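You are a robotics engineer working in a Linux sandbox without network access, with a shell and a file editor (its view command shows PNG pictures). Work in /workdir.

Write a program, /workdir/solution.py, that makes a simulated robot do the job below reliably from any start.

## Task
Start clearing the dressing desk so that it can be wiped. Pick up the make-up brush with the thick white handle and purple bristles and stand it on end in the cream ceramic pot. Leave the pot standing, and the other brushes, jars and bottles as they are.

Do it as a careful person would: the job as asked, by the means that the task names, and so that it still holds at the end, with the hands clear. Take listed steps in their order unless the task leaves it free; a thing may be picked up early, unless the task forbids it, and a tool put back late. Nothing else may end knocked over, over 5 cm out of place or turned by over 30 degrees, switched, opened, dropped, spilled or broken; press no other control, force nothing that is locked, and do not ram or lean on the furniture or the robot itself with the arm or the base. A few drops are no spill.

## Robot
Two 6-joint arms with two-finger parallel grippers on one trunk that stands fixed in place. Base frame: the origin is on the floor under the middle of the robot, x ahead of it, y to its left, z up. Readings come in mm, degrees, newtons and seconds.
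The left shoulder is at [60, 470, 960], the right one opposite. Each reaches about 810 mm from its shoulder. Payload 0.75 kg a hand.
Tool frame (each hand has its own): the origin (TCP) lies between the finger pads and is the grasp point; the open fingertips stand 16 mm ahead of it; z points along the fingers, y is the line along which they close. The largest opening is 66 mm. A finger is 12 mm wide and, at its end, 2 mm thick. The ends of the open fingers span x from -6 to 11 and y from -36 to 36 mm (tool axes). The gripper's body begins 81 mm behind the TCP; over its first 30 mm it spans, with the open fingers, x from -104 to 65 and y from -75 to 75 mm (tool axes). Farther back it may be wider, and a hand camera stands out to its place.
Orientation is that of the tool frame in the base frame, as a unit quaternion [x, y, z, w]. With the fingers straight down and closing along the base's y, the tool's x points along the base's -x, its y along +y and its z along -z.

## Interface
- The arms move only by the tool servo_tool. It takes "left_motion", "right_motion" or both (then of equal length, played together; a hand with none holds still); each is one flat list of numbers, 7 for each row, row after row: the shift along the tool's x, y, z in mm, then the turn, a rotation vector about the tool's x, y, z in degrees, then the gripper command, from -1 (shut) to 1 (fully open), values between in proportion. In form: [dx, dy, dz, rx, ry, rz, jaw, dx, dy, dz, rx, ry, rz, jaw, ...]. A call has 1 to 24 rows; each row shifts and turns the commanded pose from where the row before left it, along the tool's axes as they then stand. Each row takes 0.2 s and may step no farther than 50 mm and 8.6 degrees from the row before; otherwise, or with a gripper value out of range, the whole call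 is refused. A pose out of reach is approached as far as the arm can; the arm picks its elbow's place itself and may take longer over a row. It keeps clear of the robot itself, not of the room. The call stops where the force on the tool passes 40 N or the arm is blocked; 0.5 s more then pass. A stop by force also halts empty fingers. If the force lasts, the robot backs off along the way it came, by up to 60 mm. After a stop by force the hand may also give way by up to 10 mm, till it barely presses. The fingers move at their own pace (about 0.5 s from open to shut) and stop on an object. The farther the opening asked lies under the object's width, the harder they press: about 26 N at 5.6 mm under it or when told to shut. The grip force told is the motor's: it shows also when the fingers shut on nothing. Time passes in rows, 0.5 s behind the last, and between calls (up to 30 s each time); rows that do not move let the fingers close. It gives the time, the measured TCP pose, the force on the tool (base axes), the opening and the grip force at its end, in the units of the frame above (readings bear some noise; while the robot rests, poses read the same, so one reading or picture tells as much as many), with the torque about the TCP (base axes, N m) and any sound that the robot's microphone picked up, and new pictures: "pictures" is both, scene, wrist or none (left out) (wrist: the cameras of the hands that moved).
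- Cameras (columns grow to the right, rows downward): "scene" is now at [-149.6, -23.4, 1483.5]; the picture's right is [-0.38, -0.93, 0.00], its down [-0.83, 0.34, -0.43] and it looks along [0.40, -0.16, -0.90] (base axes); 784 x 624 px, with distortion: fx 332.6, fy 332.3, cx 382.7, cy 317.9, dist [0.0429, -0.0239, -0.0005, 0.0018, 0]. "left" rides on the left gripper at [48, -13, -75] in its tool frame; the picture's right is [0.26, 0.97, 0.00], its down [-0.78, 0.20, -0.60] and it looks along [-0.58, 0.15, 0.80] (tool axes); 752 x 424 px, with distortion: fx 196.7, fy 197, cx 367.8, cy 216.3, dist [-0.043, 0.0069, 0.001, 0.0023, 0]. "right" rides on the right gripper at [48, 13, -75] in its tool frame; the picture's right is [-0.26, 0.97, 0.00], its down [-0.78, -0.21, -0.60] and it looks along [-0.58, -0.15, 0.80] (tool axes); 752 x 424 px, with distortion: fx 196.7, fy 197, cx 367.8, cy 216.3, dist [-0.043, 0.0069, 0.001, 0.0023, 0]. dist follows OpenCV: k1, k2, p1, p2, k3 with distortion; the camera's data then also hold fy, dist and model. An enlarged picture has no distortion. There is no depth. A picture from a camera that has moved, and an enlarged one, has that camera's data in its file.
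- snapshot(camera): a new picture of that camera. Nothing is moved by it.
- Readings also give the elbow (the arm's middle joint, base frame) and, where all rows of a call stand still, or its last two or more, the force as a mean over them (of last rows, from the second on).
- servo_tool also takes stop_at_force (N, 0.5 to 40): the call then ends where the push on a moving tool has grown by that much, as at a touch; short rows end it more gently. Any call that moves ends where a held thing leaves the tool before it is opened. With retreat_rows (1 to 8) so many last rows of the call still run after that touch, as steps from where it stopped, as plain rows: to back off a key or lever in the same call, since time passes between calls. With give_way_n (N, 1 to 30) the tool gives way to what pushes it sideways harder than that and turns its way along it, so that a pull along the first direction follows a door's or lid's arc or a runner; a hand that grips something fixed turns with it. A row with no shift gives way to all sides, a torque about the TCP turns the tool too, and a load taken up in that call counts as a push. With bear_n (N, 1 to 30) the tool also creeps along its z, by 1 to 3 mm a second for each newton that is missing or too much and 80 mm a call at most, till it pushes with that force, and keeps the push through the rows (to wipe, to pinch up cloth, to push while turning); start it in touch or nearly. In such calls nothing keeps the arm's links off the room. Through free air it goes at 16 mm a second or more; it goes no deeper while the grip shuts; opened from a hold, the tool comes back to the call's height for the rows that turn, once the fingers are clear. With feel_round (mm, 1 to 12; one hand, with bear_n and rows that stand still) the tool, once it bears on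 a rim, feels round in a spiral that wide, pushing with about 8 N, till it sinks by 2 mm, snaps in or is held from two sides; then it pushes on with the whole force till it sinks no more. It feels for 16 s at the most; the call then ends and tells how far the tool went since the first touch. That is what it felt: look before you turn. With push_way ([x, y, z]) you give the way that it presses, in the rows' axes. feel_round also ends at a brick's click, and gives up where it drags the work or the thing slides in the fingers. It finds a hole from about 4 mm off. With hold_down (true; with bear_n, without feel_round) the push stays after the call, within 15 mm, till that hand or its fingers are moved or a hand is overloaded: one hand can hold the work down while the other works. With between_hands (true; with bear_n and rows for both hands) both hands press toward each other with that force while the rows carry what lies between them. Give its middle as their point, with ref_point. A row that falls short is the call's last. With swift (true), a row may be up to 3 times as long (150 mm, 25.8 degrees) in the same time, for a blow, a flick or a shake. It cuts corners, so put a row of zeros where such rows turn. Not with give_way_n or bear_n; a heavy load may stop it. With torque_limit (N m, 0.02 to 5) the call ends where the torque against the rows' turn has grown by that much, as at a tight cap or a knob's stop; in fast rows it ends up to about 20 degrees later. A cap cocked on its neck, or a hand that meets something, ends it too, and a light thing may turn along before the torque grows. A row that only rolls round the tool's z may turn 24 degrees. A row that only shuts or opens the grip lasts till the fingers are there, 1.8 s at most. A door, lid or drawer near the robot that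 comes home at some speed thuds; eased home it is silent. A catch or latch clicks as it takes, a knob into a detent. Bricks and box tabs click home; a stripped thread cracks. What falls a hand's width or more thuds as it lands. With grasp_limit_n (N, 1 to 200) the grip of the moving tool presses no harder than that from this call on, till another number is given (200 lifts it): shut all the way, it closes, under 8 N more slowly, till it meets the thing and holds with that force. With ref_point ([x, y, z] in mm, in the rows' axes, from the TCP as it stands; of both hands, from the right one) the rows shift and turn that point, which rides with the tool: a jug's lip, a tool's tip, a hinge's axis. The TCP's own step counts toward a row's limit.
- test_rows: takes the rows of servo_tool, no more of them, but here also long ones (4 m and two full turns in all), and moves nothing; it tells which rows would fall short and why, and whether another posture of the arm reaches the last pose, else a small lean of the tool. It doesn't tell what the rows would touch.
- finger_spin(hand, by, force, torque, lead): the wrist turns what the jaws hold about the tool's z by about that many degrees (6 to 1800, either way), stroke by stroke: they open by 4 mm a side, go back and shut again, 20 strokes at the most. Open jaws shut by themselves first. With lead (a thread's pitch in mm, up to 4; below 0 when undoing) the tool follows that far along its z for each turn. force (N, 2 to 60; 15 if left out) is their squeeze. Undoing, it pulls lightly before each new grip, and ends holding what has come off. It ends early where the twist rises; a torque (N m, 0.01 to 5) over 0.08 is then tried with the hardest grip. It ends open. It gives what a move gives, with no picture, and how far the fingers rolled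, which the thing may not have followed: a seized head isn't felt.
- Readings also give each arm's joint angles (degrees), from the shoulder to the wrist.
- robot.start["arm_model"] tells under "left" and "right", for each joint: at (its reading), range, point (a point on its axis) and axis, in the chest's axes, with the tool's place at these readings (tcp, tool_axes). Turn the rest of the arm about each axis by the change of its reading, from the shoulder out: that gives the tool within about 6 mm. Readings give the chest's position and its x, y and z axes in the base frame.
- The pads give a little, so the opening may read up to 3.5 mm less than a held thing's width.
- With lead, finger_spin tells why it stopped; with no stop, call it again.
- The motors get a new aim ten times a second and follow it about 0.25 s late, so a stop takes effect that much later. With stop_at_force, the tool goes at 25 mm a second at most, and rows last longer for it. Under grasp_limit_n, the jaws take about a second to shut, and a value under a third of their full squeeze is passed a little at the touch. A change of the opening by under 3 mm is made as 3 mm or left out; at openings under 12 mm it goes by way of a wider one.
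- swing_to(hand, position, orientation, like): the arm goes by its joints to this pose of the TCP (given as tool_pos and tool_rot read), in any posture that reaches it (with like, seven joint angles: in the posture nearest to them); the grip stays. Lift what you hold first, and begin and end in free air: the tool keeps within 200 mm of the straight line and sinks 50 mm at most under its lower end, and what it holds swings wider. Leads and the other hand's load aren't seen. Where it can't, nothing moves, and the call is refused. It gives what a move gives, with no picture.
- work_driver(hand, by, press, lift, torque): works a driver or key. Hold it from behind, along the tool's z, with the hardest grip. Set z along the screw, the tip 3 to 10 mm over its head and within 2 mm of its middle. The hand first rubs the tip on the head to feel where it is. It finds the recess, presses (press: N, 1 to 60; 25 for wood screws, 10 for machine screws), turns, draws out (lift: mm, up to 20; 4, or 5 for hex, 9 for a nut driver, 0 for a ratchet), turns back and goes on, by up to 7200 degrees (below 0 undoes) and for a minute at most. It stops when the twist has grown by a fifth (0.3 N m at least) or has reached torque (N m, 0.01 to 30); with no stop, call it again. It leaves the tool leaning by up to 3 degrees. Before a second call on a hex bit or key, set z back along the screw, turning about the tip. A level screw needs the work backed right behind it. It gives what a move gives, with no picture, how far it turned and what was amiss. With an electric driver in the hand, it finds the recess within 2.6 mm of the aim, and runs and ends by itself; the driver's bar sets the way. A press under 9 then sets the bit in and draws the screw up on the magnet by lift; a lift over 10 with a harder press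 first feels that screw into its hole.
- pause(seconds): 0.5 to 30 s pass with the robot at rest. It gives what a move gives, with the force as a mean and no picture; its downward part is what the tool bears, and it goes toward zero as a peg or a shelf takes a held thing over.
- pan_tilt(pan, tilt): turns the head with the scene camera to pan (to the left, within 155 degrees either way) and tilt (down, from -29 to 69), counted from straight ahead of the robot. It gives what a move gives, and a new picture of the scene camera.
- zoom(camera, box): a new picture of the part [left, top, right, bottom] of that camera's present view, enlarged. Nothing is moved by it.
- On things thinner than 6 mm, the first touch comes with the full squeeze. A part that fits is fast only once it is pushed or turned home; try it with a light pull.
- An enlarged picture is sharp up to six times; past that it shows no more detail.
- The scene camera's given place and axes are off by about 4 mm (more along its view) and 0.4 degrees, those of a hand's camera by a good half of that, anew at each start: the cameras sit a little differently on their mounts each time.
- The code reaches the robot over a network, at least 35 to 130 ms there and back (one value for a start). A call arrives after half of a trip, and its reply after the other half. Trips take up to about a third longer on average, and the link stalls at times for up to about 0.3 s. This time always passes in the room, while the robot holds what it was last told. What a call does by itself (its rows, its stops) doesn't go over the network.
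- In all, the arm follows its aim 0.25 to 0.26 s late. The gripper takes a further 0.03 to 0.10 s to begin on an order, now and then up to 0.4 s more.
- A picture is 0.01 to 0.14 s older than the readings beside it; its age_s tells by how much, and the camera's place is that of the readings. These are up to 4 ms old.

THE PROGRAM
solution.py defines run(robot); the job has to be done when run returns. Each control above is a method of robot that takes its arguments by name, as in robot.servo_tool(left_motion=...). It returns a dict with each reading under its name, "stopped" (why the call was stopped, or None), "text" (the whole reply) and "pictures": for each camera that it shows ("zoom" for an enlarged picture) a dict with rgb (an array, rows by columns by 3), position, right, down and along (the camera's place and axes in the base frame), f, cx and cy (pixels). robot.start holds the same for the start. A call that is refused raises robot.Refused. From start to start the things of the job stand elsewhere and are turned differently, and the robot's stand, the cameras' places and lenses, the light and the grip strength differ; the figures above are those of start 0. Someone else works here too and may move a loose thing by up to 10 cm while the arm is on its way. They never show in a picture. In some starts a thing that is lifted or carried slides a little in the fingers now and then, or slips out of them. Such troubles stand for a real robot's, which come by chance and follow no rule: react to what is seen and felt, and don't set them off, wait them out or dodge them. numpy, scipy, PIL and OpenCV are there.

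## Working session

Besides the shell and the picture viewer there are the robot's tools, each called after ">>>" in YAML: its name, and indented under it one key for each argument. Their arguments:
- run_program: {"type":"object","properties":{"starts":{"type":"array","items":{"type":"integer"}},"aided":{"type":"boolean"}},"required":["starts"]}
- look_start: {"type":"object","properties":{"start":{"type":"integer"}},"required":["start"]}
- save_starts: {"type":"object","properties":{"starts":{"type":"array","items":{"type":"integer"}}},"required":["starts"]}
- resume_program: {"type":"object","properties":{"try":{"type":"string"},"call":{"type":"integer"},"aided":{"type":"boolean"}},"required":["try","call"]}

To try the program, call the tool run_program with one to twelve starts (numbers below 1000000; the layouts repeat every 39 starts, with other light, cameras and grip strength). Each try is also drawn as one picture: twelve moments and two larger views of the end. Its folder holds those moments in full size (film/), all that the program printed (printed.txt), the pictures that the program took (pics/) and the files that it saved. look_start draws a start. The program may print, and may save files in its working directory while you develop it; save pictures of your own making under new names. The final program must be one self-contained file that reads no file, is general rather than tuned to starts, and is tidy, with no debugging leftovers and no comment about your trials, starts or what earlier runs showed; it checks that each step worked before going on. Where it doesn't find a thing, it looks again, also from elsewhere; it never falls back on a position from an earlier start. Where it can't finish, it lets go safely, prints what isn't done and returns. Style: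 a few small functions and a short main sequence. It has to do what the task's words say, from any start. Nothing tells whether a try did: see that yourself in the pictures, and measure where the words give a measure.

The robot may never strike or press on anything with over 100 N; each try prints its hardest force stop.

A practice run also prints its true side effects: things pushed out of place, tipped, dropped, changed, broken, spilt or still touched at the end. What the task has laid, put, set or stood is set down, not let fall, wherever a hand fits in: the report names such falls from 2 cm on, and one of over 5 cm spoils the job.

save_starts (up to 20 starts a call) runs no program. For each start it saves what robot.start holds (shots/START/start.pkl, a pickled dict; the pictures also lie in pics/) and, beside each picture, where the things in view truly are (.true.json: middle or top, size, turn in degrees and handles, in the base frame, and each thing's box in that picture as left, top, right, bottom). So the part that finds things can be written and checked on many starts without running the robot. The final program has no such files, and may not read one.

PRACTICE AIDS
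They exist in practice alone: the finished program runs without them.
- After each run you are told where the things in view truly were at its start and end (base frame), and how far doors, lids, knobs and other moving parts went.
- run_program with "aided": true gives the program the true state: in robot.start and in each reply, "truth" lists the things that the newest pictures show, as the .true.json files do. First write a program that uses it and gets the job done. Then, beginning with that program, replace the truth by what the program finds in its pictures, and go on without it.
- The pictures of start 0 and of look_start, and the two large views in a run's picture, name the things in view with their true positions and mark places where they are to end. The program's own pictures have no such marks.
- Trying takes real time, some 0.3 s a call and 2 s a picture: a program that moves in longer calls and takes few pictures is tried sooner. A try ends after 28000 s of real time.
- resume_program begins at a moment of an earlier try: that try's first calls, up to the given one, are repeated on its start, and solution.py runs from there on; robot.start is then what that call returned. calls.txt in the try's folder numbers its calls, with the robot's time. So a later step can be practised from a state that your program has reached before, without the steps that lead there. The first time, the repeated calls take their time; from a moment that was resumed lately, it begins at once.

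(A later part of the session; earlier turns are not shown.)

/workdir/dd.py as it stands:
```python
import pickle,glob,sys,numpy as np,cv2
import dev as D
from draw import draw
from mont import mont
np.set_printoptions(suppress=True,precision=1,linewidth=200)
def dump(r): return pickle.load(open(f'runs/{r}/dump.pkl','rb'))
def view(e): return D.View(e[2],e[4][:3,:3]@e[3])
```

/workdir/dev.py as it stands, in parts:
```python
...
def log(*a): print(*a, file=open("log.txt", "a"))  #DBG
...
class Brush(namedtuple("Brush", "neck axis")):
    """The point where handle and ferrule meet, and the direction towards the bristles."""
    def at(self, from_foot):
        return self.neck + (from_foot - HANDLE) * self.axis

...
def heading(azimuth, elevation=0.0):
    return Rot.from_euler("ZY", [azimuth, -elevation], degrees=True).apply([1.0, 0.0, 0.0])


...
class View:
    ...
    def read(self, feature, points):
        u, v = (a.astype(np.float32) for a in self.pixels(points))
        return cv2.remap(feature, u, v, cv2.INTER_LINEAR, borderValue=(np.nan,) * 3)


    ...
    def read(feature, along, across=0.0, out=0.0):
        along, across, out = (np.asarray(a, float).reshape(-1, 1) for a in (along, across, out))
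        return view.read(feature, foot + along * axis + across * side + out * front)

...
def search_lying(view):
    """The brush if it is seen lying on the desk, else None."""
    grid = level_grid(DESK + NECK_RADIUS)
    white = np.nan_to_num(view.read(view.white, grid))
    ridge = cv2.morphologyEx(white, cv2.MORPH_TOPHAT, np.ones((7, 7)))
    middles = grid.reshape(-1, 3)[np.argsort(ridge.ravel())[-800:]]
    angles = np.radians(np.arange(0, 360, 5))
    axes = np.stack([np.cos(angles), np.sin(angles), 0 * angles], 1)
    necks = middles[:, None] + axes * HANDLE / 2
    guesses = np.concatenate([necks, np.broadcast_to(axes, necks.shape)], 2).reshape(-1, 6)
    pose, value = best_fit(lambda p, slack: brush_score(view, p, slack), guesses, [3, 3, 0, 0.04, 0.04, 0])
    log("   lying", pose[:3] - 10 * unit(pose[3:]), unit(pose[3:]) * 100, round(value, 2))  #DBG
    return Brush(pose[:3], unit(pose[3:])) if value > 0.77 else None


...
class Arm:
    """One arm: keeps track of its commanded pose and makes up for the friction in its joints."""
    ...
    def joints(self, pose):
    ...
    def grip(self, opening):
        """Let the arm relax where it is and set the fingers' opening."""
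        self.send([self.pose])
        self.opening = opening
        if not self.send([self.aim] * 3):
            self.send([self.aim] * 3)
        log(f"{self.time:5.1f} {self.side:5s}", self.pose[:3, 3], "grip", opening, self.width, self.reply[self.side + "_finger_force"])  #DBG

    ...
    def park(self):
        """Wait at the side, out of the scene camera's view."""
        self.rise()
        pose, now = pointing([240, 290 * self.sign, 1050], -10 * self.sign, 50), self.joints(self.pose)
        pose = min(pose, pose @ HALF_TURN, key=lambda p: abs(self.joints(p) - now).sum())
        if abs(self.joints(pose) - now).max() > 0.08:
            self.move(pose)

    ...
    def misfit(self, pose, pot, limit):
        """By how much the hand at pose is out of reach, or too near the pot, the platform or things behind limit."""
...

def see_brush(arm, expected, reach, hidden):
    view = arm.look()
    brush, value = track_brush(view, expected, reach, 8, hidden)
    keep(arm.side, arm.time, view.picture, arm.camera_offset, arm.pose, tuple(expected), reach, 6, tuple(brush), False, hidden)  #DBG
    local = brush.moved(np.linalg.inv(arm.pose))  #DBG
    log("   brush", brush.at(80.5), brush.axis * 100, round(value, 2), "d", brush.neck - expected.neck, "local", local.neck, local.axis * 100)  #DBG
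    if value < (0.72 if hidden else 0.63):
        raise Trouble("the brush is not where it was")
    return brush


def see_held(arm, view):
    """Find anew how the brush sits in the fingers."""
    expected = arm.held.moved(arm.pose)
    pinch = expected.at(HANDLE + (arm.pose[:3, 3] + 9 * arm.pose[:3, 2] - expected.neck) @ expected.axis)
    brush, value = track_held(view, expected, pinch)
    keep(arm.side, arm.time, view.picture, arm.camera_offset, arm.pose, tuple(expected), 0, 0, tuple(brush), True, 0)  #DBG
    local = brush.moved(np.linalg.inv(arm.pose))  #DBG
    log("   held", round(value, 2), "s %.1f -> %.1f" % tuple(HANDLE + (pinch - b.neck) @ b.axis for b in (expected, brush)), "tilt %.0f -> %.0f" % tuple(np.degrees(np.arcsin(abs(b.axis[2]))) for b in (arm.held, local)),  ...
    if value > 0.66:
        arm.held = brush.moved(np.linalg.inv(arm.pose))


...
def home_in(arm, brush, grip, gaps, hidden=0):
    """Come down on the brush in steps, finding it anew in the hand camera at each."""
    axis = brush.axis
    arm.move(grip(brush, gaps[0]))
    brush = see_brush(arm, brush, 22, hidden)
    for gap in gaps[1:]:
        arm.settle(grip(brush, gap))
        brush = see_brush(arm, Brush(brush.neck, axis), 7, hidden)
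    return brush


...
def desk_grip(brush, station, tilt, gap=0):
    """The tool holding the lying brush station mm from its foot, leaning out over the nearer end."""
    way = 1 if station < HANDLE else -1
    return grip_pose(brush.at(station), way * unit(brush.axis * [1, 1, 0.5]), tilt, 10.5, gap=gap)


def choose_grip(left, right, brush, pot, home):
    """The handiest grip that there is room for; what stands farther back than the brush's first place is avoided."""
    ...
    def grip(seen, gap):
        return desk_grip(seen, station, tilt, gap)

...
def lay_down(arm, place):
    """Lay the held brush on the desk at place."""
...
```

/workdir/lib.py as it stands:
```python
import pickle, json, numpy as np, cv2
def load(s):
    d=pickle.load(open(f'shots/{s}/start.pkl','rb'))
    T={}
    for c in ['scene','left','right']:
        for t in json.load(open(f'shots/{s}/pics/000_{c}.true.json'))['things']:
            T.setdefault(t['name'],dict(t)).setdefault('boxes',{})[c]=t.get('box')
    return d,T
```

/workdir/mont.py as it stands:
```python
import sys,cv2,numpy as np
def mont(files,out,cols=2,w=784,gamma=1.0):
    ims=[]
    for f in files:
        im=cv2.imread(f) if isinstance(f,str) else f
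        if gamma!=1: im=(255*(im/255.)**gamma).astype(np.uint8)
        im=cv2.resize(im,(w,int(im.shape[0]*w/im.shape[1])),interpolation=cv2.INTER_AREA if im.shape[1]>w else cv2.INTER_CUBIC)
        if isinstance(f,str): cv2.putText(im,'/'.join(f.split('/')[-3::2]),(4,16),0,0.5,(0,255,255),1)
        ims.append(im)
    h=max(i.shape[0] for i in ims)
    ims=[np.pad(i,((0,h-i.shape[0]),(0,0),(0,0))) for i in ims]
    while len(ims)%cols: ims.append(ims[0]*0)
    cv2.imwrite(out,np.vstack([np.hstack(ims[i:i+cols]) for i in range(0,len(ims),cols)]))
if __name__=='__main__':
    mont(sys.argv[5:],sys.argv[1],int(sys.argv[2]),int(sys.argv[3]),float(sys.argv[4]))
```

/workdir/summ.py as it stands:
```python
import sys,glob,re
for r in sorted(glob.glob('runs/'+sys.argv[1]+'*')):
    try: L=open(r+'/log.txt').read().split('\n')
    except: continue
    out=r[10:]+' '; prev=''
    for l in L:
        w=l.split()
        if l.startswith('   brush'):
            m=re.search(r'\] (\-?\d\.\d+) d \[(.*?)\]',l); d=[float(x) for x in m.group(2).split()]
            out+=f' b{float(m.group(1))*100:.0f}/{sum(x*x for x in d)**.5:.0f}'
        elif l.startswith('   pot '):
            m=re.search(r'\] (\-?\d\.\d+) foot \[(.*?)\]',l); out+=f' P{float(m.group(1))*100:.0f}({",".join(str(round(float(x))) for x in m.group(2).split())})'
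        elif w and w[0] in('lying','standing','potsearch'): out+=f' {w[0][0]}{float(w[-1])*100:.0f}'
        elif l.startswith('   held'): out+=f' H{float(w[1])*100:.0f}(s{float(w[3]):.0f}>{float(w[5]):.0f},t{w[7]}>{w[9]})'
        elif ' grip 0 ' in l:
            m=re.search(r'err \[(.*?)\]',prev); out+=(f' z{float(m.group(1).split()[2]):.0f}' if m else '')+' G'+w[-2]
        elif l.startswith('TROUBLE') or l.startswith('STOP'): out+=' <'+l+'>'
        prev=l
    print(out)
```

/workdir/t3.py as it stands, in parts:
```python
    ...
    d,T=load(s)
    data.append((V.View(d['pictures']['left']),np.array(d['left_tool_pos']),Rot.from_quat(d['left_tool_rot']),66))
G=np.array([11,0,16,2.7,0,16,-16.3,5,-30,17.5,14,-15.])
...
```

```bash
cd /workdir && python3 - <<'EOF'
s=open('dev.py').read()
def rep(a,b,n=1):
    global s
    assert s.count(a)==n,(s.count(a),a)
    s=s.replace(a,b)
rep("if value > 0.77 else None","if value > 0.73 else None")
rep("def see_brush(arm, expected, reach, hidden):","def see_brush(arm, expected, reach, hidden, least):")
rep("if value < (0.72 if hidden else 0.63):","if value < least:")
rep("see_brush(arm, brush, 22, hidden)","see_brush(arm, brush, 22, hidden, 0.7)")
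rep("see_brush(arm, Brush(brush.neck, axis), 7, hidden)","see_brush(arm, Brush(brush.neck, axis), 7, hidden, 0.7 if hidden else 0.54)")
rep("    if value > 0.66:\n","    if value > 0.63:\n")
open('dev.py','w').write(s)
EOF
cp dev.py solution.py; python3 -m pyflakes dev.py 2>&1 | head; sed -n '/^# The job/,$p' dev.py | grep -v '#DBG'
```

```text
python3.13: No module named pyflakes
# The job

def desk_views(robot, arms):
    """The desk as the scene camera sees it, then as each hand's camera does."""
    view = View(robot.pan_tilt(pan=0, tilt=52)["pictures"]["scene"])
    u, v = view.pixels(np.array([[x, y, DESK + 50] for x in DESK_X for y in DESK_Y]))
    box = [int(u.min()), int(v.min()) - 15, int(u.max()), int(v.max()) + 15]
    yield View(robot.zoom(camera="scene", box=box)["pictures"]["zoom"])
    for arm in arms:
        arm.move(pointing([280, 90 * arm.sign, 1030], -20 * arm.sign, 90))
        view = arm.look()
        arm.park()
        yield view


def survey(robot, arms):
    """Park the hands, an empty one first; find the pot and, unless a hand has it, the brush."""
    for arm in sorted(arms, key=lambda a: bool(a.held)):
        arm.park()
    pot = None
    for view in desk_views(robot, arms):
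        found = search_pot(view)
        pot = pot if found is None else found
        if pot is None:
            continue
        if any(arm.held for arm in arms):
            return pot, None
        brush = search_lying(view) or search_standing(view, pot)
        if brush:
            return pot, brush
    raise Trouble("the pot is not to be seen" if pot is None else "the brush is not to be seen")


def see_brush(arm, expected, reach, hidden, least):
    view = arm.look()
    brush, value = track_brush(view, expected, reach, 8, hidden)
    if value < least:
        raise Trouble("the brush is not where it was")
    return brush


def see_held(arm, view):
    """Find anew how the brush sits in the fingers."""
    expected = arm.held.moved(arm.pose)
    pinch = expected.at(HANDLE + (arm.pose[:3, 3] + 9 * arm.pose[:3, 2] - expected.neck) @ expected.axis)
    brush, value = track_held(view, expected, pinch)
    if value > 0.63:
        arm.held = brush.moved(np.linalg.inv(arm.pose))


def see_pot(arm, view, expected, reach):
    pot, value = track_pot(view, expected, reach)
    if value < 0.4:
        raise Trouble("the pot is not where it was")
    return pot


def home_in(arm, brush, grip, gaps, hidden=0):
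    """Come down on the brush in steps, finding it anew in the hand camera at each."""
    axis = brush.axis
    arm.move(grip(brush, gaps[0]))
    brush = see_brush(arm, brush, 22, hidden, 0.7)
    for gap in gaps[1:]:
        arm.settle(grip(brush, gap))
        brush = see_brush(arm, Brush(brush.neck, axis), 7, hidden, 0.7 if hidden else 0.54)
    return brush


def take_hold(arm, brush):
    arm.grip(0)
    if not HOLD_WIDTHS[0] < arm.width < HOLD_WIDTHS[1]:
        arm.release()
        raise Trouble("the fingers missed the brush")
    held = brush.moved(np.linalg.inv(arm.pose))
    arm.held = Brush(held.neck * [1, 0, 1], unit(held.axis * [1, 0, 1]))


def desk_grip(brush, station, tilt, gap=0):
    """The tool holding the lying brush station mm from its foot, leaning out over the nearer end."""
    way = 1 if station < HANDLE else -1
    return grip_pose(brush.at(station), way * unit(brush.axis * [1, 1, 0.5]), tilt, 10.5, gap=gap)


def choose_grip(left, right, brush, pot, home):
    """The handiest grip that there is room for; what stands farther back than the brush's first place is avoided."""
    grips = [(left, 28, 33), (right, 108, 35), (left, 28, 20), (right, 28, 33), (left, 28, 8), (right, 28, 15)]
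    misfits = [arm.misfit(desk_grip(brush, *grip), pot, home.neck[0]) for arm, *grip in grips]
    for grip, misfit in zip(grips, misfits):
        if misfit <= min(min(misfits) + 8, 18):
            return grip
    raise Trouble("there is no room to grip the brush")


def pick_up(arm, brush, station, tilt):
    """Lift the brush off the desk; return where this arm found it."""
    def grip(seen, gap):
        return desk_grip(seen, station, tilt, gap)

    arm.opening = 23
    arm.move(make_pose([-40, 80 * arm.sign, 0]) @ grip(brush, 220))
    brush = home_in(arm, brush, grip, (100, 40, 14))
    arm.touch_down(grip(brush, -1))
    take_hold(arm, brush.moved(make_pose((arm.pose[2, 3] - grip(brush, 0)[2, 3]) * UP)))
    arm.move(raised(arm.pose, 20), pace=8)
    arm.move(make_pose([-25, 8 * arm.sign, 105]) @ arm.pose, pace=15)
    return brush


def lay_down(arm, place):
    """Lay the held brush on the desk at place."""
    tilt = min(arm.held.slope(), 35)
    arm.move(make_pose([-40, 0, 0]) @ desk_grip(place, 15, tilt, 150), pace=20)
    arm.settle(desk_grip(place, 15, tilt, 40))
    arm.touch_down(desk_grip(place, 15, tilt))
    arm.release()


def fetch(left, right, brush, pot, home):
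    """Pick the brush up; where only the right hand reaches its handle, that hand lays it back at its first place."""
    arm, station, tilt = choose_grip(left, right, brush, pot, home)
    found = pick_up(arm, brush, station, tilt)
    if arm is right and station < HANDLE:
        lay_down(right, home.moved(make_pose(found.neck - brush.neck)))


def take_over(giver, taker, home):
    """Offer the brush in the free air in front of its first place and take it by the ferrule."""
    def grip(seen, gap):
        return grip_pose(seen.at(108), -seen.axis, 45, 7, -30, gap)

    place = np.clip(home.neck + [-120, -27, 0], [330, -60, 925], [400, -10, 925])
    direction = heading(-25, 20)
    giver.move(grip_pose(place - 80 * direction, direction, min(giver.held.slope() + 4, 37), 10.5), pace=15)
    taker.opening = 50
    taker.move(pointing(place + [-50, -50, 130], 10, 60))
    see_held(giver, giver.look())
    take_hold(taker, home_in(taker, giver.held.moved(giver.pose), grip, (75, 45, 22, 0), hidden=45))
    giver.release()


def hand_over(giver, taker, home):
    """Pass the brush from hand to hand; if that fails twice, lay it down to be picked up afresh."""
    for _ in range(2):
        with setbacks(giver.robot):
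            take_over(giver, taker, home)
        if not giver.held:
            giver.park()
            return
        taker.park()
    lay_down(giver, home)


def stand_in_pot(arm, pot):
    """Lower the brush foot first into the pot and let go once it stands on the bottom."""
    def upright(short, height):
        pose = pointing([0, 0, 0], -5, np.clip(arm.held.slope() + 8, 50, 70))
        brush = arm.held.moved(pose)
        return make_pose(pot + [-short, 0, height] - np.r_[brush.at(45)[:2], brush.at(0)[2]]) @ pose

    arm.rise()
    for short, height, reach in ((60, 40, 22), (42, 25, 7)):
        arm.move(upright(short, height))
        view = arm.look()
        see_held(arm, view)
        pot = see_pot(arm, view, pot, reach)
    arm.settle(upright(0, 20))
    arm.move(upright(0, -65), pace=15)
    pot = see_pot(arm, arm.look(), pot, 8)
    arm.touch_down(upright(0, POT_FLOOR - POT_HEIGHT - 3))
    arm.release()


def give_up(robot, arms, home):
    for arm in sorted(arms, key=lambda a: bool(a.held)):
        with setbacks(robot):
            arm.park()
            if arm.held:
                lay_down(arm, home)
                arm.park()
    print("Not done: the brush was not seen standing in the pot.")


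def run(robot):
    left, right = arms = Arm(robot, "left"), Arm(robot, "right")
    for arm in (right, left):
        with setbacks(robot):
            arm.get_ready()
    home = None
    for _ in range(ROUNDS):
        with setbacks(robot):
            pot, brush = survey(robot, arms)
            if brush and brush.stands():
                print("The brush stands in the pot.")
                return
            if brush:
                home = home or brush
                fetch(left, right, brush, pot, home)
            if left.held:
                hand_over(left, right, home)
            if right.held:
                stand_in_pot(right, pot)
    give_up(robot, arms, home)
```

>>> run_program:
  starts: [4242]

```text
start 4242: the program ran to its end; ended at 72 s after 63 calls; force stops 0; side effects: none; picture: runs/013_start4242/film.png
truly, at the start (base frame, mm): blush brush middle [431.0, -29.0, 757.0], turned 160.0 degrees; brush pot middle [285.0, -171.0, 798.0], turned -102.0 degrees; lotion pump middle [483.0, -89.0, 907.0], slid to -0.0 (shut 0.0, open 9.0); face powder jar lid middle [426.0, 34.0, 791.0], turned -100.0 degrees; cleansing balm jar lid middle [448.0, 106.0, 790.0], turned -90.0 degrees; toner cap middle [468.0, -167.0, 903.0], turned -90.0 degrees; face powder jar middle [426.0, 34.0, 769.0], turned -100.0 degrees; face cream jar lid middle [446.0, 180.0, 793.0], turned -70.0 degrees; powder brush middle [368.0, 150.0, 757.0], turned 120.0 degrees; eyeliner pen middle [291.0, 99.0, 754.0], turned -34.0 degrees; cleansing balm jar middle [448.0, 106.0, 767.0], turned -90.0 degrees; lip brush middle [345.0, -17.0, 753.0], turned 153.0 degrees; lotion pump bottle middle [481.0, -88.0, 822.0], turned -90.0 degrees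; eyeliner pen cap middle [257.0, 119.0, 754.0], turned -30.0 degrees; foundation cap middle [442.0, 233.0, 804.0], turned -84.0 degrees; tissue pack middle [506.0, -412.0, 1144.0], turned -89.0 degrees
truly, at the end (base frame, mm): blush brush middle [299.0, -172.0, 825.0], turned 118.0 degrees; brush pot middle [285.0, -171.0, 798.0], turned -102.0 degrees; toner cap middle [468.0, -167.0, 903.0], turned -90.0 degrees; tissue pack middle [506.0, -412.0, 1144.0], turned -89.0 degrees; lip liner middle [321.0, 240.0, 754.0], turned -173.0 degrees; lip balm middle [349.0, 285.0, 757.0], turned -174.0 degrees; eyeliner brush middle [354.0, 333.0, 753.0], turned -37.0 degrees; lip liner cap middle [354.0, 245.0, 754.0], turned -172.0 degrees; foundation cap middle [442.0, 233.0, 804.0], turned -84.0 degrees; lip balm cap middle [373.0, 289.0, 757.0], turned -169.0 degrees; eyebrow brush middle [399.0, 269.0, 756.0], turned -85.0 degrees; eyeshadow brush middle [392.0, 335.0, 755.0], turned 157.0 degrees; eyeliner pen cap middle [257.0, 119.0, 754.0], turned -30.0 degrees; toner bottle middle [468.0, -167.0, 827.0], turned -90.0 degrees; face cream jar lid middle [446.0, 180.0, 793.0], turned -70.0 degrees; eyebrow pencil cap middle [355.0, 427.0, 755.0], turned 54.0 degrees
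truly, parts that move: lotion pump slides from 0 (shut) to 9 (open) mm: -0 at the start, -0 to -0 on the way, -0 at the end
The brush stands in the pot.
```

```bash
cd /workdir && cat > faults.py <<'EOF'


# ---- practice-only rehearsal of the recovery paths (never part of the final program) ----
PLAN = list(__PLAN__)
def _due(name):
    if PLAN and PLAN[0][0] == name:
        f = PLAN.pop(0); log("FAULT", f); return f
def _drop(arm):
    held, arm.held = arm.held, None
    arm.grip(arm.width + 5); arm.grip(0); arm.held = held
_pick_up, _see_held, _stand, _survey = pick_up, see_held, stand_in_pot, survey
def pick_up(arm, *a):
    found = _pick_up(arm, *a)
    if _due("lift"): _drop(arm)
    return found
def see_held(arm, view):
    _see_held(arm, view)
    if _due("offer" if arm.side == "left" else "carry"): _drop(arm)
def stand_in_pot(arm, pot):
    if _due("taken"): _drop(arm)
    f = _due("pot")
    _stand(arm, pot + ([f[1], f[2], 0] if f else 0))
def survey(robot, arms):
    pot, brush = _survey(robot, arms)
    f = brush and _due("move")
    if f:
        left, right = arms
        _pick_up(left, brush, 28, 33)
        axis = heading(f[3]); mid = brush.at(80) + [f[1], f[2], 0]
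        place = Brush(mid + 23 * axis, axis)
        lay_down(left, place); left.park()
    return pot, brush
EOF
cat > build.py <<'EOF'
import sys
s=open('dev.py').read()
if len(sys.argv)>1: s+=open('faults.py').read().replace('__PLAN__',sys.argv[1])
else: s=''.join(l for l in s.splitlines(True) if '#DBG' not in l)
compile(s,'solution.py','exec'); open('solution.py','w').write(s)
EOF
sed -i "s/elif l.startswith('TROUBLE') or l.startswith('STOP')/elif l.startswith(('TROUBLE','STOP','FAULT','   misfits'))/; s/out+=' <'+l+'>'/out+=' <'+' '.join(w)+'>'/" summ.py
python3 - <<'EOF'
s=open('/workdir/summ.py').read()
s=s.replace("        elif w and w[0] in('lying'","        elif w and w[0]=='lying' and float(w[-1])>0.73:\n            import math; a,b=[[float(x) for x in g.split()] for g in re.findall(r'\\[(.*?)\\]',l)]; out+=f'\\n    L{float(w[-1])*100:.0f}({a[0]:.0f},{a[1]:.0f},az{math.degrees(math.atan2(b[1],b[0])):.0f})'\n        elif w and w[0] in('lying'")
open('/workdir/summ.py','w').write(s)
EOF
python3 build.py '[("lift",),("taken",),("pot",60,70)]'; python3 summ.py 013
```

```text
tart4242  p84
    L92(418,-26,az-19) <misfits [ 3. 144.2 0. 3. 0. 0. ]> b88/13 b86/3 b75/4 z1 G11.5 H74(s26>26,t36>35) b82/14 b83/3 b80/4 b83/3 G10.8 H88(s106>106,t41>48) P58(-79,-20,31) H81(s106>106,t48>45) P70(-53,10,26) P48(4,2,-61) p82 l59 s72
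```

>>> run_program:
  starts: [0,4242]

```text
start 0: the program ran to its end; ended at 144 s after 126 calls; force stops 0; side effects: none; picture: runs/014_start0/film.png
truly, at the start (base frame, mm): blush brush middle [481.0, 22.0, 757.0], turned 160.0 degrees; brush pot middle [416.0, -127.0, 798.0], turned 135.0 degrees; lotion pump middle [533.0, -38.0, 907.0], slid to -0.0 (shut 0.0, open 9.0); face powder jar lid middle [476.0, 84.0, 791.0], turned -100.0 degrees; toner cap middle [518.0, -117.0, 903.0], turned -90.0 degrees; eyeliner pen middle [341.0, 149.0, 754.0], turned -34.0 degrees; lip brush middle [395.0, 33.0, 753.0], turned 153.0 degrees; face powder jar middle [476.0, 84.0, 769.0], turned -100.0 degrees; eyeliner pen cap middle [307.0, 169.0, 754.0], turned -30.0 degrees; cleansing balm jar lid middle [498.0, 157.0, 790.0], turned -90.0 degrees; powder brush middle [418.0, 200.0, 757.0], turned 120.0 degrees; lotion pump bottle middle [531.0, -38.0, 822.0], turned -90.0 degrees; cleansing balm jar middle [498.0, 157.0, 767.0], turned -90.0 degrees; face cream jar lid middle [496.0, 230.0, 793.0], turned -70.0 degrees; toner bottle middle [518.0, -117.0, 827.0], turned -90.0 degrees; face cream jar middle [496.0, 230.0, 770.0], turned -70.0 degrees
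truly, at the end (base frame, mm): blush brush middle [430.0, -127.0, 825.0], turned 122.0 degrees; brush pot middle [416.0, -127.0, 798.0], turned 135.0 degrees; lip liner middle [371.0, 290.0, 754.0], turned -173.0 degrees; eyeliner pen cap middle [307.0, 169.0, 754.0], turned -30.0 degrees; lip balm middle [399.0, 335.0, 757.0], turned -174.0 degrees; tissue pack middle [556.0, -362.0, 1144.0], turned -89.0 degrees; lip liner cap middle [404.0, 295.0, 754.0], turned -172.0 degrees; eyeliner brush middle [404.0, 383.0, 753.0], turned -37.0 degrees; lip balm cap middle [423.0, 340.0, 757.0], turned -169.0 degrees; eyeliner pen middle [341.0, 149.0, 754.0], turned -34.0 degrees; foundation cap middle [492.0, 283.0, 804.0], turned -84.0 degrees; eyebrow brush middle [449.0, 319.0, 756.0], turned -85.0 degrees; toner cap middle [518.0, -117.0, 903.0], turned -90.0 degrees; face cream jar lid middle [496.0, 230.0, 793.0], turned -70.0 degrees; powder brush middle [418.0, 200.0, 757.0], turned 120.0 degrees; eyeshadow brush middle [442.0, 385.0, 755.0], turned 157.0 degrees
truly, parts that move: lotion pump slides from 0 (shut) to 9 (open) mm: -0 at the start, -0 to -0 on the way, -0 at the end
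Setback: the brush slipped out of the fingers
Setback: the brush slipped out of the fingers
The brush stands in the pot.

start 4242: the program ran to its end; ended at 151 s after 131 calls; force stops 0; side effects: none; picture: runs/014_start4242/film.png
truly, at the start (base frame, mm): blush brush middle [431.0, -29.0, 757.0], turned 160.0 degrees; brush pot middle [285.0, -171.0, 798.0], turned -102.0 degrees; lotion pump middle [483.0, -89.0, 907.0], slid to -0.0 (shut 0.0, open 9.0); face powder jar lid middle [426.0, 34.0, 791.0], turned -100.0 degrees; cleansing balm jar lid middle [448.0, 106.0, 790.0], turned -90.0 degrees; toner cap middle [468.0, -167.0, 903.0], turned -90.0 degrees; face powder jar middle [426.0, 34.0, 769.0], turned -100.0 degrees; face cream jar lid middle [446.0, 180.0, 793.0], turned -70.0 degrees; powder brush middle [368.0, 150.0, 757.0], turned 120.0 degrees; eyeliner pen middle [291.0, 99.0, 754.0], turned -34.0 degrees; cleansing balm jar middle [448.0, 106.0, 767.0], turned -90.0 degrees; lip brush middle [345.0, -17.0, 753.0], turned 153.0 degrees; lotion pump bottle middle [481.0, -88.0, 822.0], turned -90.0 degrees; eyeliner pen cap middle [257.0, 119.0, 754.0], turned -30.0 degrees; foundation cap middle [442.0, 233.0, 804.0], turned -84.0 degrees; tissue pack middle [506.0, -412.0, 1144.0], turned -89.0 degrees
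truly, at the end (base frame, mm): blush brush middle [299.0, -170.0, 825.0], turned 7.0 degrees; brush pot middle [285.0, -171.0, 798.0], turned -102.0 degrees; toner cap middle [468.0, -167.0, 903.0], turned -90.0 degrees; tissue pack middle [506.0, -412.0, 1144.0], turned -89.0 degrees; lip liner middle [321.0, 240.0, 754.0], turned -173.0 degrees; lip balm middle [349.0, 285.0, 757.0], turned -174.0 degrees; eyeliner brush middle [354.0, 333.0, 753.0], turned -37.0 degrees; lip liner cap middle [354.0, 245.0, 754.0], turned -172.0 degrees; foundation cap middle [442.0, 233.0, 804.0], turned -84.0 degrees; lip balm cap middle [373.0, 289.0, 757.0], turned -169.0 degrees; eyebrow brush middle [399.0, 269.0, 756.0], turned -85.0 degrees; eyeshadow brush middle [392.0, 335.0, 755.0], turned 157.0 degrees; eyeliner pen cap middle [257.0, 119.0, 754.0], turned -30.0 degrees; eyebrow pencil cap middle [355.0, 427.0, 755.0], turned 54.0 degrees; toner bottle middle [468.0, -167.0, 827.0], turned -90.0 degrees; face cream jar lid middle [446.0, 180.0, 793.0], turned -70.0 degrees
truly, parts that move: lotion pump slides from 0 (shut) to 9 (open) mm: -0 at the start, -0 to -0 on the way, -0 at the end
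Setback: the brush slipped out of the fingers
Setback: the brush slipped out of the fingers
The brush stands in the pot.
```

```bash
cd /workdir && python3 summ.py 014
```

```text
tart0  p60
    L86(489,21,az-20) <misfits [ 0. 144.2 0. 16.5 0. 25.2]> b88/9 b85/5 b77/2 z4 G12.0 <FAULT ('lift',)> G0.0 <TROUBLE the brush slipped out of the fingers> p61
    L84(447,20,az-29) <misfits [ 0. 115.1 0. 26.6 0. 22. ]> b92/10 b96/5 b81/3 z8 G11.7 H74(s32>31,t32>35) b81/16 b82/2 b82/1 b83/1 G14.3 <FAULT ('taken',)> G0.0 <FAULT ('pot', 60, 70)> <TROUBLE the brush slipped out of the fingers> p60
    L89(358,-19,az-15) <misfits [42.9 63. 19.1 42.9 0. 7.3]> b85/3 b75/6 b71/1 z2 G12.0 H68(s24>26,t8>2) b82/10 b83/2 b83/1 b83/1 G13.8 H82(s108>109,t44>43) P66(-68,2,40) H82(s109>109,t43>43) P60(-48,1,26) P60(-3,-3,-63) p60 l61 s73
tart4242  p85
    L92(418,-26,az-19) <misfits [ 3.3 144.2 0. 3.3 0. 0. ]> b89/14 b84/3 b74/1 z6 G11.5 <FAULT ('lift',)> G0.0 <TROUBLE the brush slipped out of the fingers> p85
    L91(398,-15,az-17) <misfits [ 14.2 144.2 0. 14.2 0. 0. ]> b90/12 b75/4 b70/6 z5 G11.9 H73(s27>22,t18>28) b81/17 b83/3 b83/3 b83/3 G11.2 <FAULT ('taken',)> G0.0 <FAULT ('pot', 60, 70)> <TROUBLE the brush slipped out of the fingers> p85
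    L92(324,-66,az-21) <misfits [51.9 94.2 19.1 51.9 0. 7.3]> b79/9 b74/5 b73/3 z3 G12.2 H69(s26>22,t9>18) b76/15 b81/7 b81/5 b82/3 G12.2 H88(s106>107,t40>45) P62(-81,-22,32) H80(s107>106,t45>44) P72(-52,6,26) P49(4,-2,-64) p82 l59 s73
```

View /workdir/runs/014_start0/film.png

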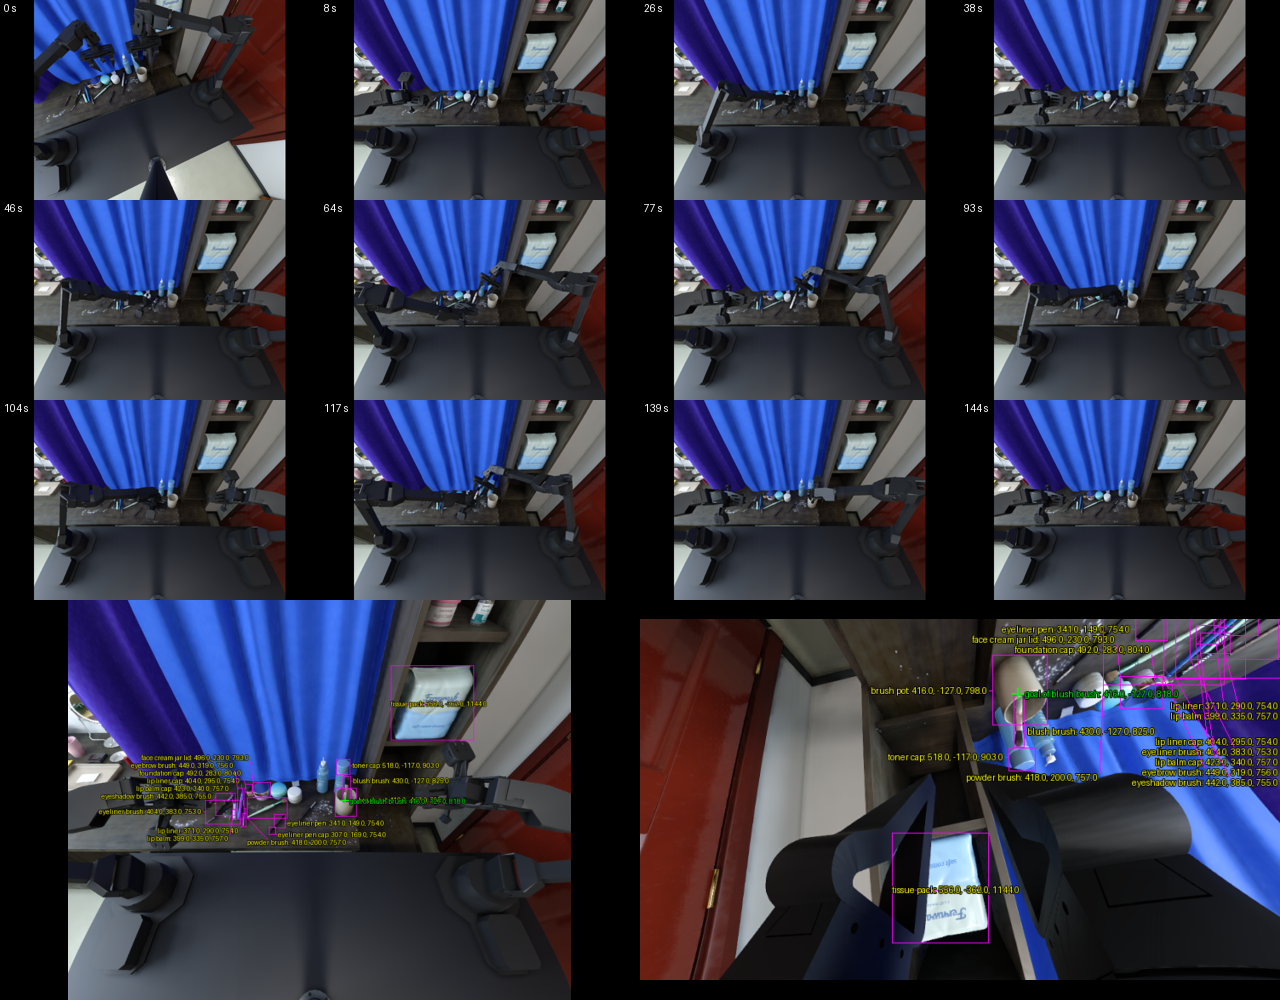

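```bash
cd /workdir && cat > build.py <<'EOF'
import sys,pickle
s=open('dev.py').read()
if len(sys.argv)>1:
    plans={round(pickle.load(open(f'shots/{k}/start.pkl','rb'))['left_tool_pos'][1]+pickle.load(open(f'shots/{k}/start.pkl','rb'))['right_tool_pos'][0],1):v for k,v in eval(sys.argv[1]).items()}
    s+=open('faults.py').read().replace('__PLAN__','[]')+f'''
_run = run
def run(robot):
    plans = {plans!r}
    key = robot.start["left_tool_pos"][1] + robot.start["right_tool_pos"][0]
    PLAN.extend(plans[min(plans, key=lambda k: abs(k - key))])
    _run(robot)
'''
else: s=''.join(l for l in s.splitlines(True) if '#DBG' not in l)
compile(s,'solution.py','exec'); open('solution.py','w').write(s)
EOF
python3 - <<'EOF'
import json,glob
for k in range(39):
    f=sorted(glob.glob(f'/workdir/shots/{k}/pics/*.true.json')); T={}
    for g in f:
        j=json.load(open(g)); j=j if isinstance(j,list) else j.get('things',j)
        for t in (j if isinstance(j,list) else j.values()): T[t.get('name')]=t
    p=lambda n: [round(x) for x in (T[n].get('middle') or T[n].get('top'))[:2]] if n in T else None
    print(k,p('blush brush'),p('brush pot'),end=' | ')
EOF
```

```text
Traceback (most recent call last):
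  File "<stdin>", line 8, in <module>
  File "<stdin>", line 7, in <lambda>
TypeError: 'NoneType' object is not subscriptable
```

```bash
cd /workdir && python3 - <<'EOF'
import json,glob
j=json.load(open(sorted(glob.glob('/workdir/shots/0/pics/*.true.json'))[0])); print(str(j)[:300])
EOF
cat t8.py | head -20
```

```text
{'time_s': 0.0, 'things': [{'name': 'blush brush', 'centre': [481.0, 22.0, 757.0], 'size': [16.0, 22.0, 161.0], 'yaw': 160.0, 'tilt': 89, 'foot_top_z': [748.0, 766.0], 'box': [307, 151, 350, 216]}, {'name': 'brush pot', 'centre': [416.0, -127.0, 798.0], 'size': [80.0, 78.0, 95.0], 'yaw': 135.0, 'til
from dd import *
from lib import load
D.log=lambda *a:None
class R: pass
r=R(); r.start,T=load(2); L,Rr=D.Arm(r,'left'),D.Arm(r,'right')
import os
for s in sorted(map(int,os.listdir('shots'))):
    d,T=load(s)
    try: B=np.array(T['blush brush']['centre']); P=np.array(T['brush pot']['centre'])+[0,0,47]
    except KeyError: print(s,'x'); continue
    ax=D.heading(-20); b=D.Brush(B+10*ax,ax); w=[]
    for k in range(30):
        e=np.r_[np.random.randn(2)*6,0]; c=D.Brush(b.neck+e,D.heading(-20+np.random.randn()*1.5))
        w.append(L.misfit(D.desk_grip(c,28,33),P+e,c.neck[0]))
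    print(s,round(max(w),1),end=' ; ')
```

```bash
cd /workdir && python3 - <<'EOF'
from lib import load
for k in range(39):
    d,T=load(k)
    p=lambda n: ','.join(str(round(x)) for x in T[n]['centre'][:2]) if n in T else None
    print(k,p('blush brush'),p('brush pot'),end=' | ')
EOF
```

```text
0 481,22 416,-127 | 1 431,-79 326,-193 | 2 431,21 258,-97 | 3 481,-29 272,-132 | 4 531,22 338,-126 | 5 531,-29 316,-162 | 6 481,21 307,-112 | 7 481,-28 296,-126 | 8 481,-29 285,-144 | 9 481,-79 305,-188 | 10 481,-29 337,-141 | 11 481,-29 376,-175 | 12 481,-78 328,-243 | 13 531,-78 385,-209 | 14 481,-78 299,-224 | 15 531,-28 361,-183 | 16 531,-29 317,-54 | 17 531,-79 386,-231 | 18 481,-79 411,-223 | 19 431,-79 255,-178 | 20 481,-29 290,-167 | 21 431,-29 320,-172 | 22 431,-79 355,-216 | 23 481,-29 269,-143 | 24 431,21 261,-96 | 25 431,-29 241,-127 | 26 531,-78 468,-201 | 27 481,-29 411,-166 | 28 481,-79 369,-201 | 29 531,-78 349,-224 | 30 431,-29 285,-171 | 31 431,21 361,-124 | 32 431,-78 326,-229 | 33 431,-28 274,-145 | 34 431,-28 354,-171 | 35 531,21 382,-84 | 36 481,21 397,-120 | 37 531,-29 353,-155 | 38 431,-79 230,-224 | 
```

```bash
cd /workdir && sed -i 's/_pick_up(left, brush, 28, 33)/_pick_up(left, brush, 28, f[4])/' faults.py && cat > t13.py <<'EOF'
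from dd import *
from lib import load
D.log=lambda *a:print(*a,end=' ')
class R: pass
r=R(); r.start,T=load(2); L,Rr=D.Arm(r,'left'),D.Arm(r,'right')
for k,f in {31:(-60,-60,-20,33),18:(-95,-10,-55,33),12:(-80,-55,30,5),26:(-130,-50,150,5),27:(-130,-30,80,5),17:(-130,-10,-120,5)}.items():
    d,T=load(k); B=np.array(T['blush brush']['centre']); P=np.array(T['brush pot']['centre'])+[0,0,47]
    home=D.Brush(B+10*D.heading(-20),D.heading(-20)); ax=D.heading(f[2]); mid=B+[f[0],f[1],0]
    pl=D.Brush(mid+23*ax,ax); g=D.desk_grip(pl,15,f[3])
    print(k,np.degrees(L.joints(D.desk_grip(home,28,f[3])))[3:],np.degrees(L.joints(g))[3:],round(L.misfit(g,P,home.neck[0])),end=' ')
    try: a=D.choose_grip(L,Rr,D.Brush(mid+10*ax,ax),P,home); print(a[0].side,a[1:])
    except D.Trouble as e: print(e)
EOF
python3 t13.py
```

```text
31 [52.6 27.1 94. ] [47.  35.6 92.4] 26    misfits [ 26.4 107.   15.5  26.4   0.    7. ] left (28, 8)
18 [ 32.5  42.7 117.9] [ 12.8  16.  162.3] 0    misfits [ 0.  30.  34.4  0.  45.8  0. ] left (28, 33)
12 [  2.9  86.5 143.9] [ 5.  91.1 83.5] 102    misfits [120.2  98.1 110.5  28.2 103.7  11.8] right (28, 15)
26 [  2.7  86.3 147.5] [ -2.3  94.9 -27.6] 158    misfits [244.7   0.  205.9  67.6 167.8  48.5] right (108, 35)
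27 [  2.9  73.1 145.8] [ 2.9 94.7 34.9] 68    misfits [149.1  48.9 112.5  26.1  76.9  19.3] there is no room to grip the brush
17 [  2.7  86.3 147.4] [  -4.6   88.7 -112.6] 28    misfits [ 0.  26.   9.3 83.8 23.7 24.3] left (28, 33)
```

```bash
cd /workdir && cat > t14.py <<'EOF'
from dd import *
from lib import load
from collections import Counter
class R: pass
r=R(); r.start,T=load(2); L,Rr=D.Arm(r,'left'),D.Arm(r,'right')
rng=np.random.default_rng(0)
G=[(L,28,33),(Rr,108,35),(L,28,20),(Rr,28,33),(L,28,8),(Rr,28,15),(Rr,108,20),(L,108,33),(L,108,10),(Rr,28,0),(Rr,108,5),(L,28,-10),(Rr,28,-15),(L,70,10),(Rr,70,10)]
M=[];A=[]
for k in range(39):
    d,T=load(k); B=np.array(T['blush brush']['centre']); P=np.array(T['brush pot']['centre'])+[0,0,47]
    home=D.Brush(B+10*D.heading(-20),D.heading(-20)); n=0
    while n<25:
        az=rng.uniform(-180,180); ax=D.heading(az); mid=B+[rng.uniform(-170,-40),rng.uniform(-70,60),0]
        pts=mid+np.linspace(-80,80,17)[:,None]*ax
        obst=[(P,48),(B+[52,-60,0],33),(B+[-5,62,0],38),(B+[37,-139,0],30)]
        if any(np.linalg.norm((pts-o)[:,:2],axis=1).min()<rad for o,rad in obst) or pts[:,0].min()<max(200,B[0]-260): continue
        n+=1; b=D.Brush(mid+10*ax,ax); M.append([a.misfit(D.desk_grip(b,s,t),P,home.neck[0]) for a,s,t in G]); A.append(az)
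M=np.array(M);A=np.array(A)
for n in range(1,len(G)+1): print(G[n-1][0].side,G[n-1][1:],[(M[:,:n].min(1)<=t).mean().round(2).item() for t in (5,18,28)])
bad=M[:,:9].min(1)>18; print(np.histogram(A[bad],bins=12,range=(-180,180))[0])
EOF
python3 t14.py
```

```text
left (28, 33) [0.19, 0.27, 0.32]
right (108, 35) [0.3, 0.43, 0.61]
left (28, 20) [0.34, 0.47, 0.73]
right (28, 33) [0.37, 0.53, 0.82]
left (28, 8) [0.51, 0.67, 0.86]
right (28, 15) [0.54, 0.74, 0.9]
right (108, 20) [0.64, 0.85, 0.97]
left (108, 33) [0.7, 0.88, 0.98]
left (108, 10) [0.79, 0.95, 0.98]
right (28, 0) [0.84, 0.96, 0.98]
right (108, 5) [0.89, 0.98, 0.99]
left (28, -10) [0.9, 0.98, 0.99]
right (28, -15) [0.92, 0.98, 1.0]
left (70, 10) [0.92, 0.98, 1.0]
right (70, 10) [0.93, 0.98, 1.0]
[14 11  1  1  2  3  7  7  1  0  1  4]
```

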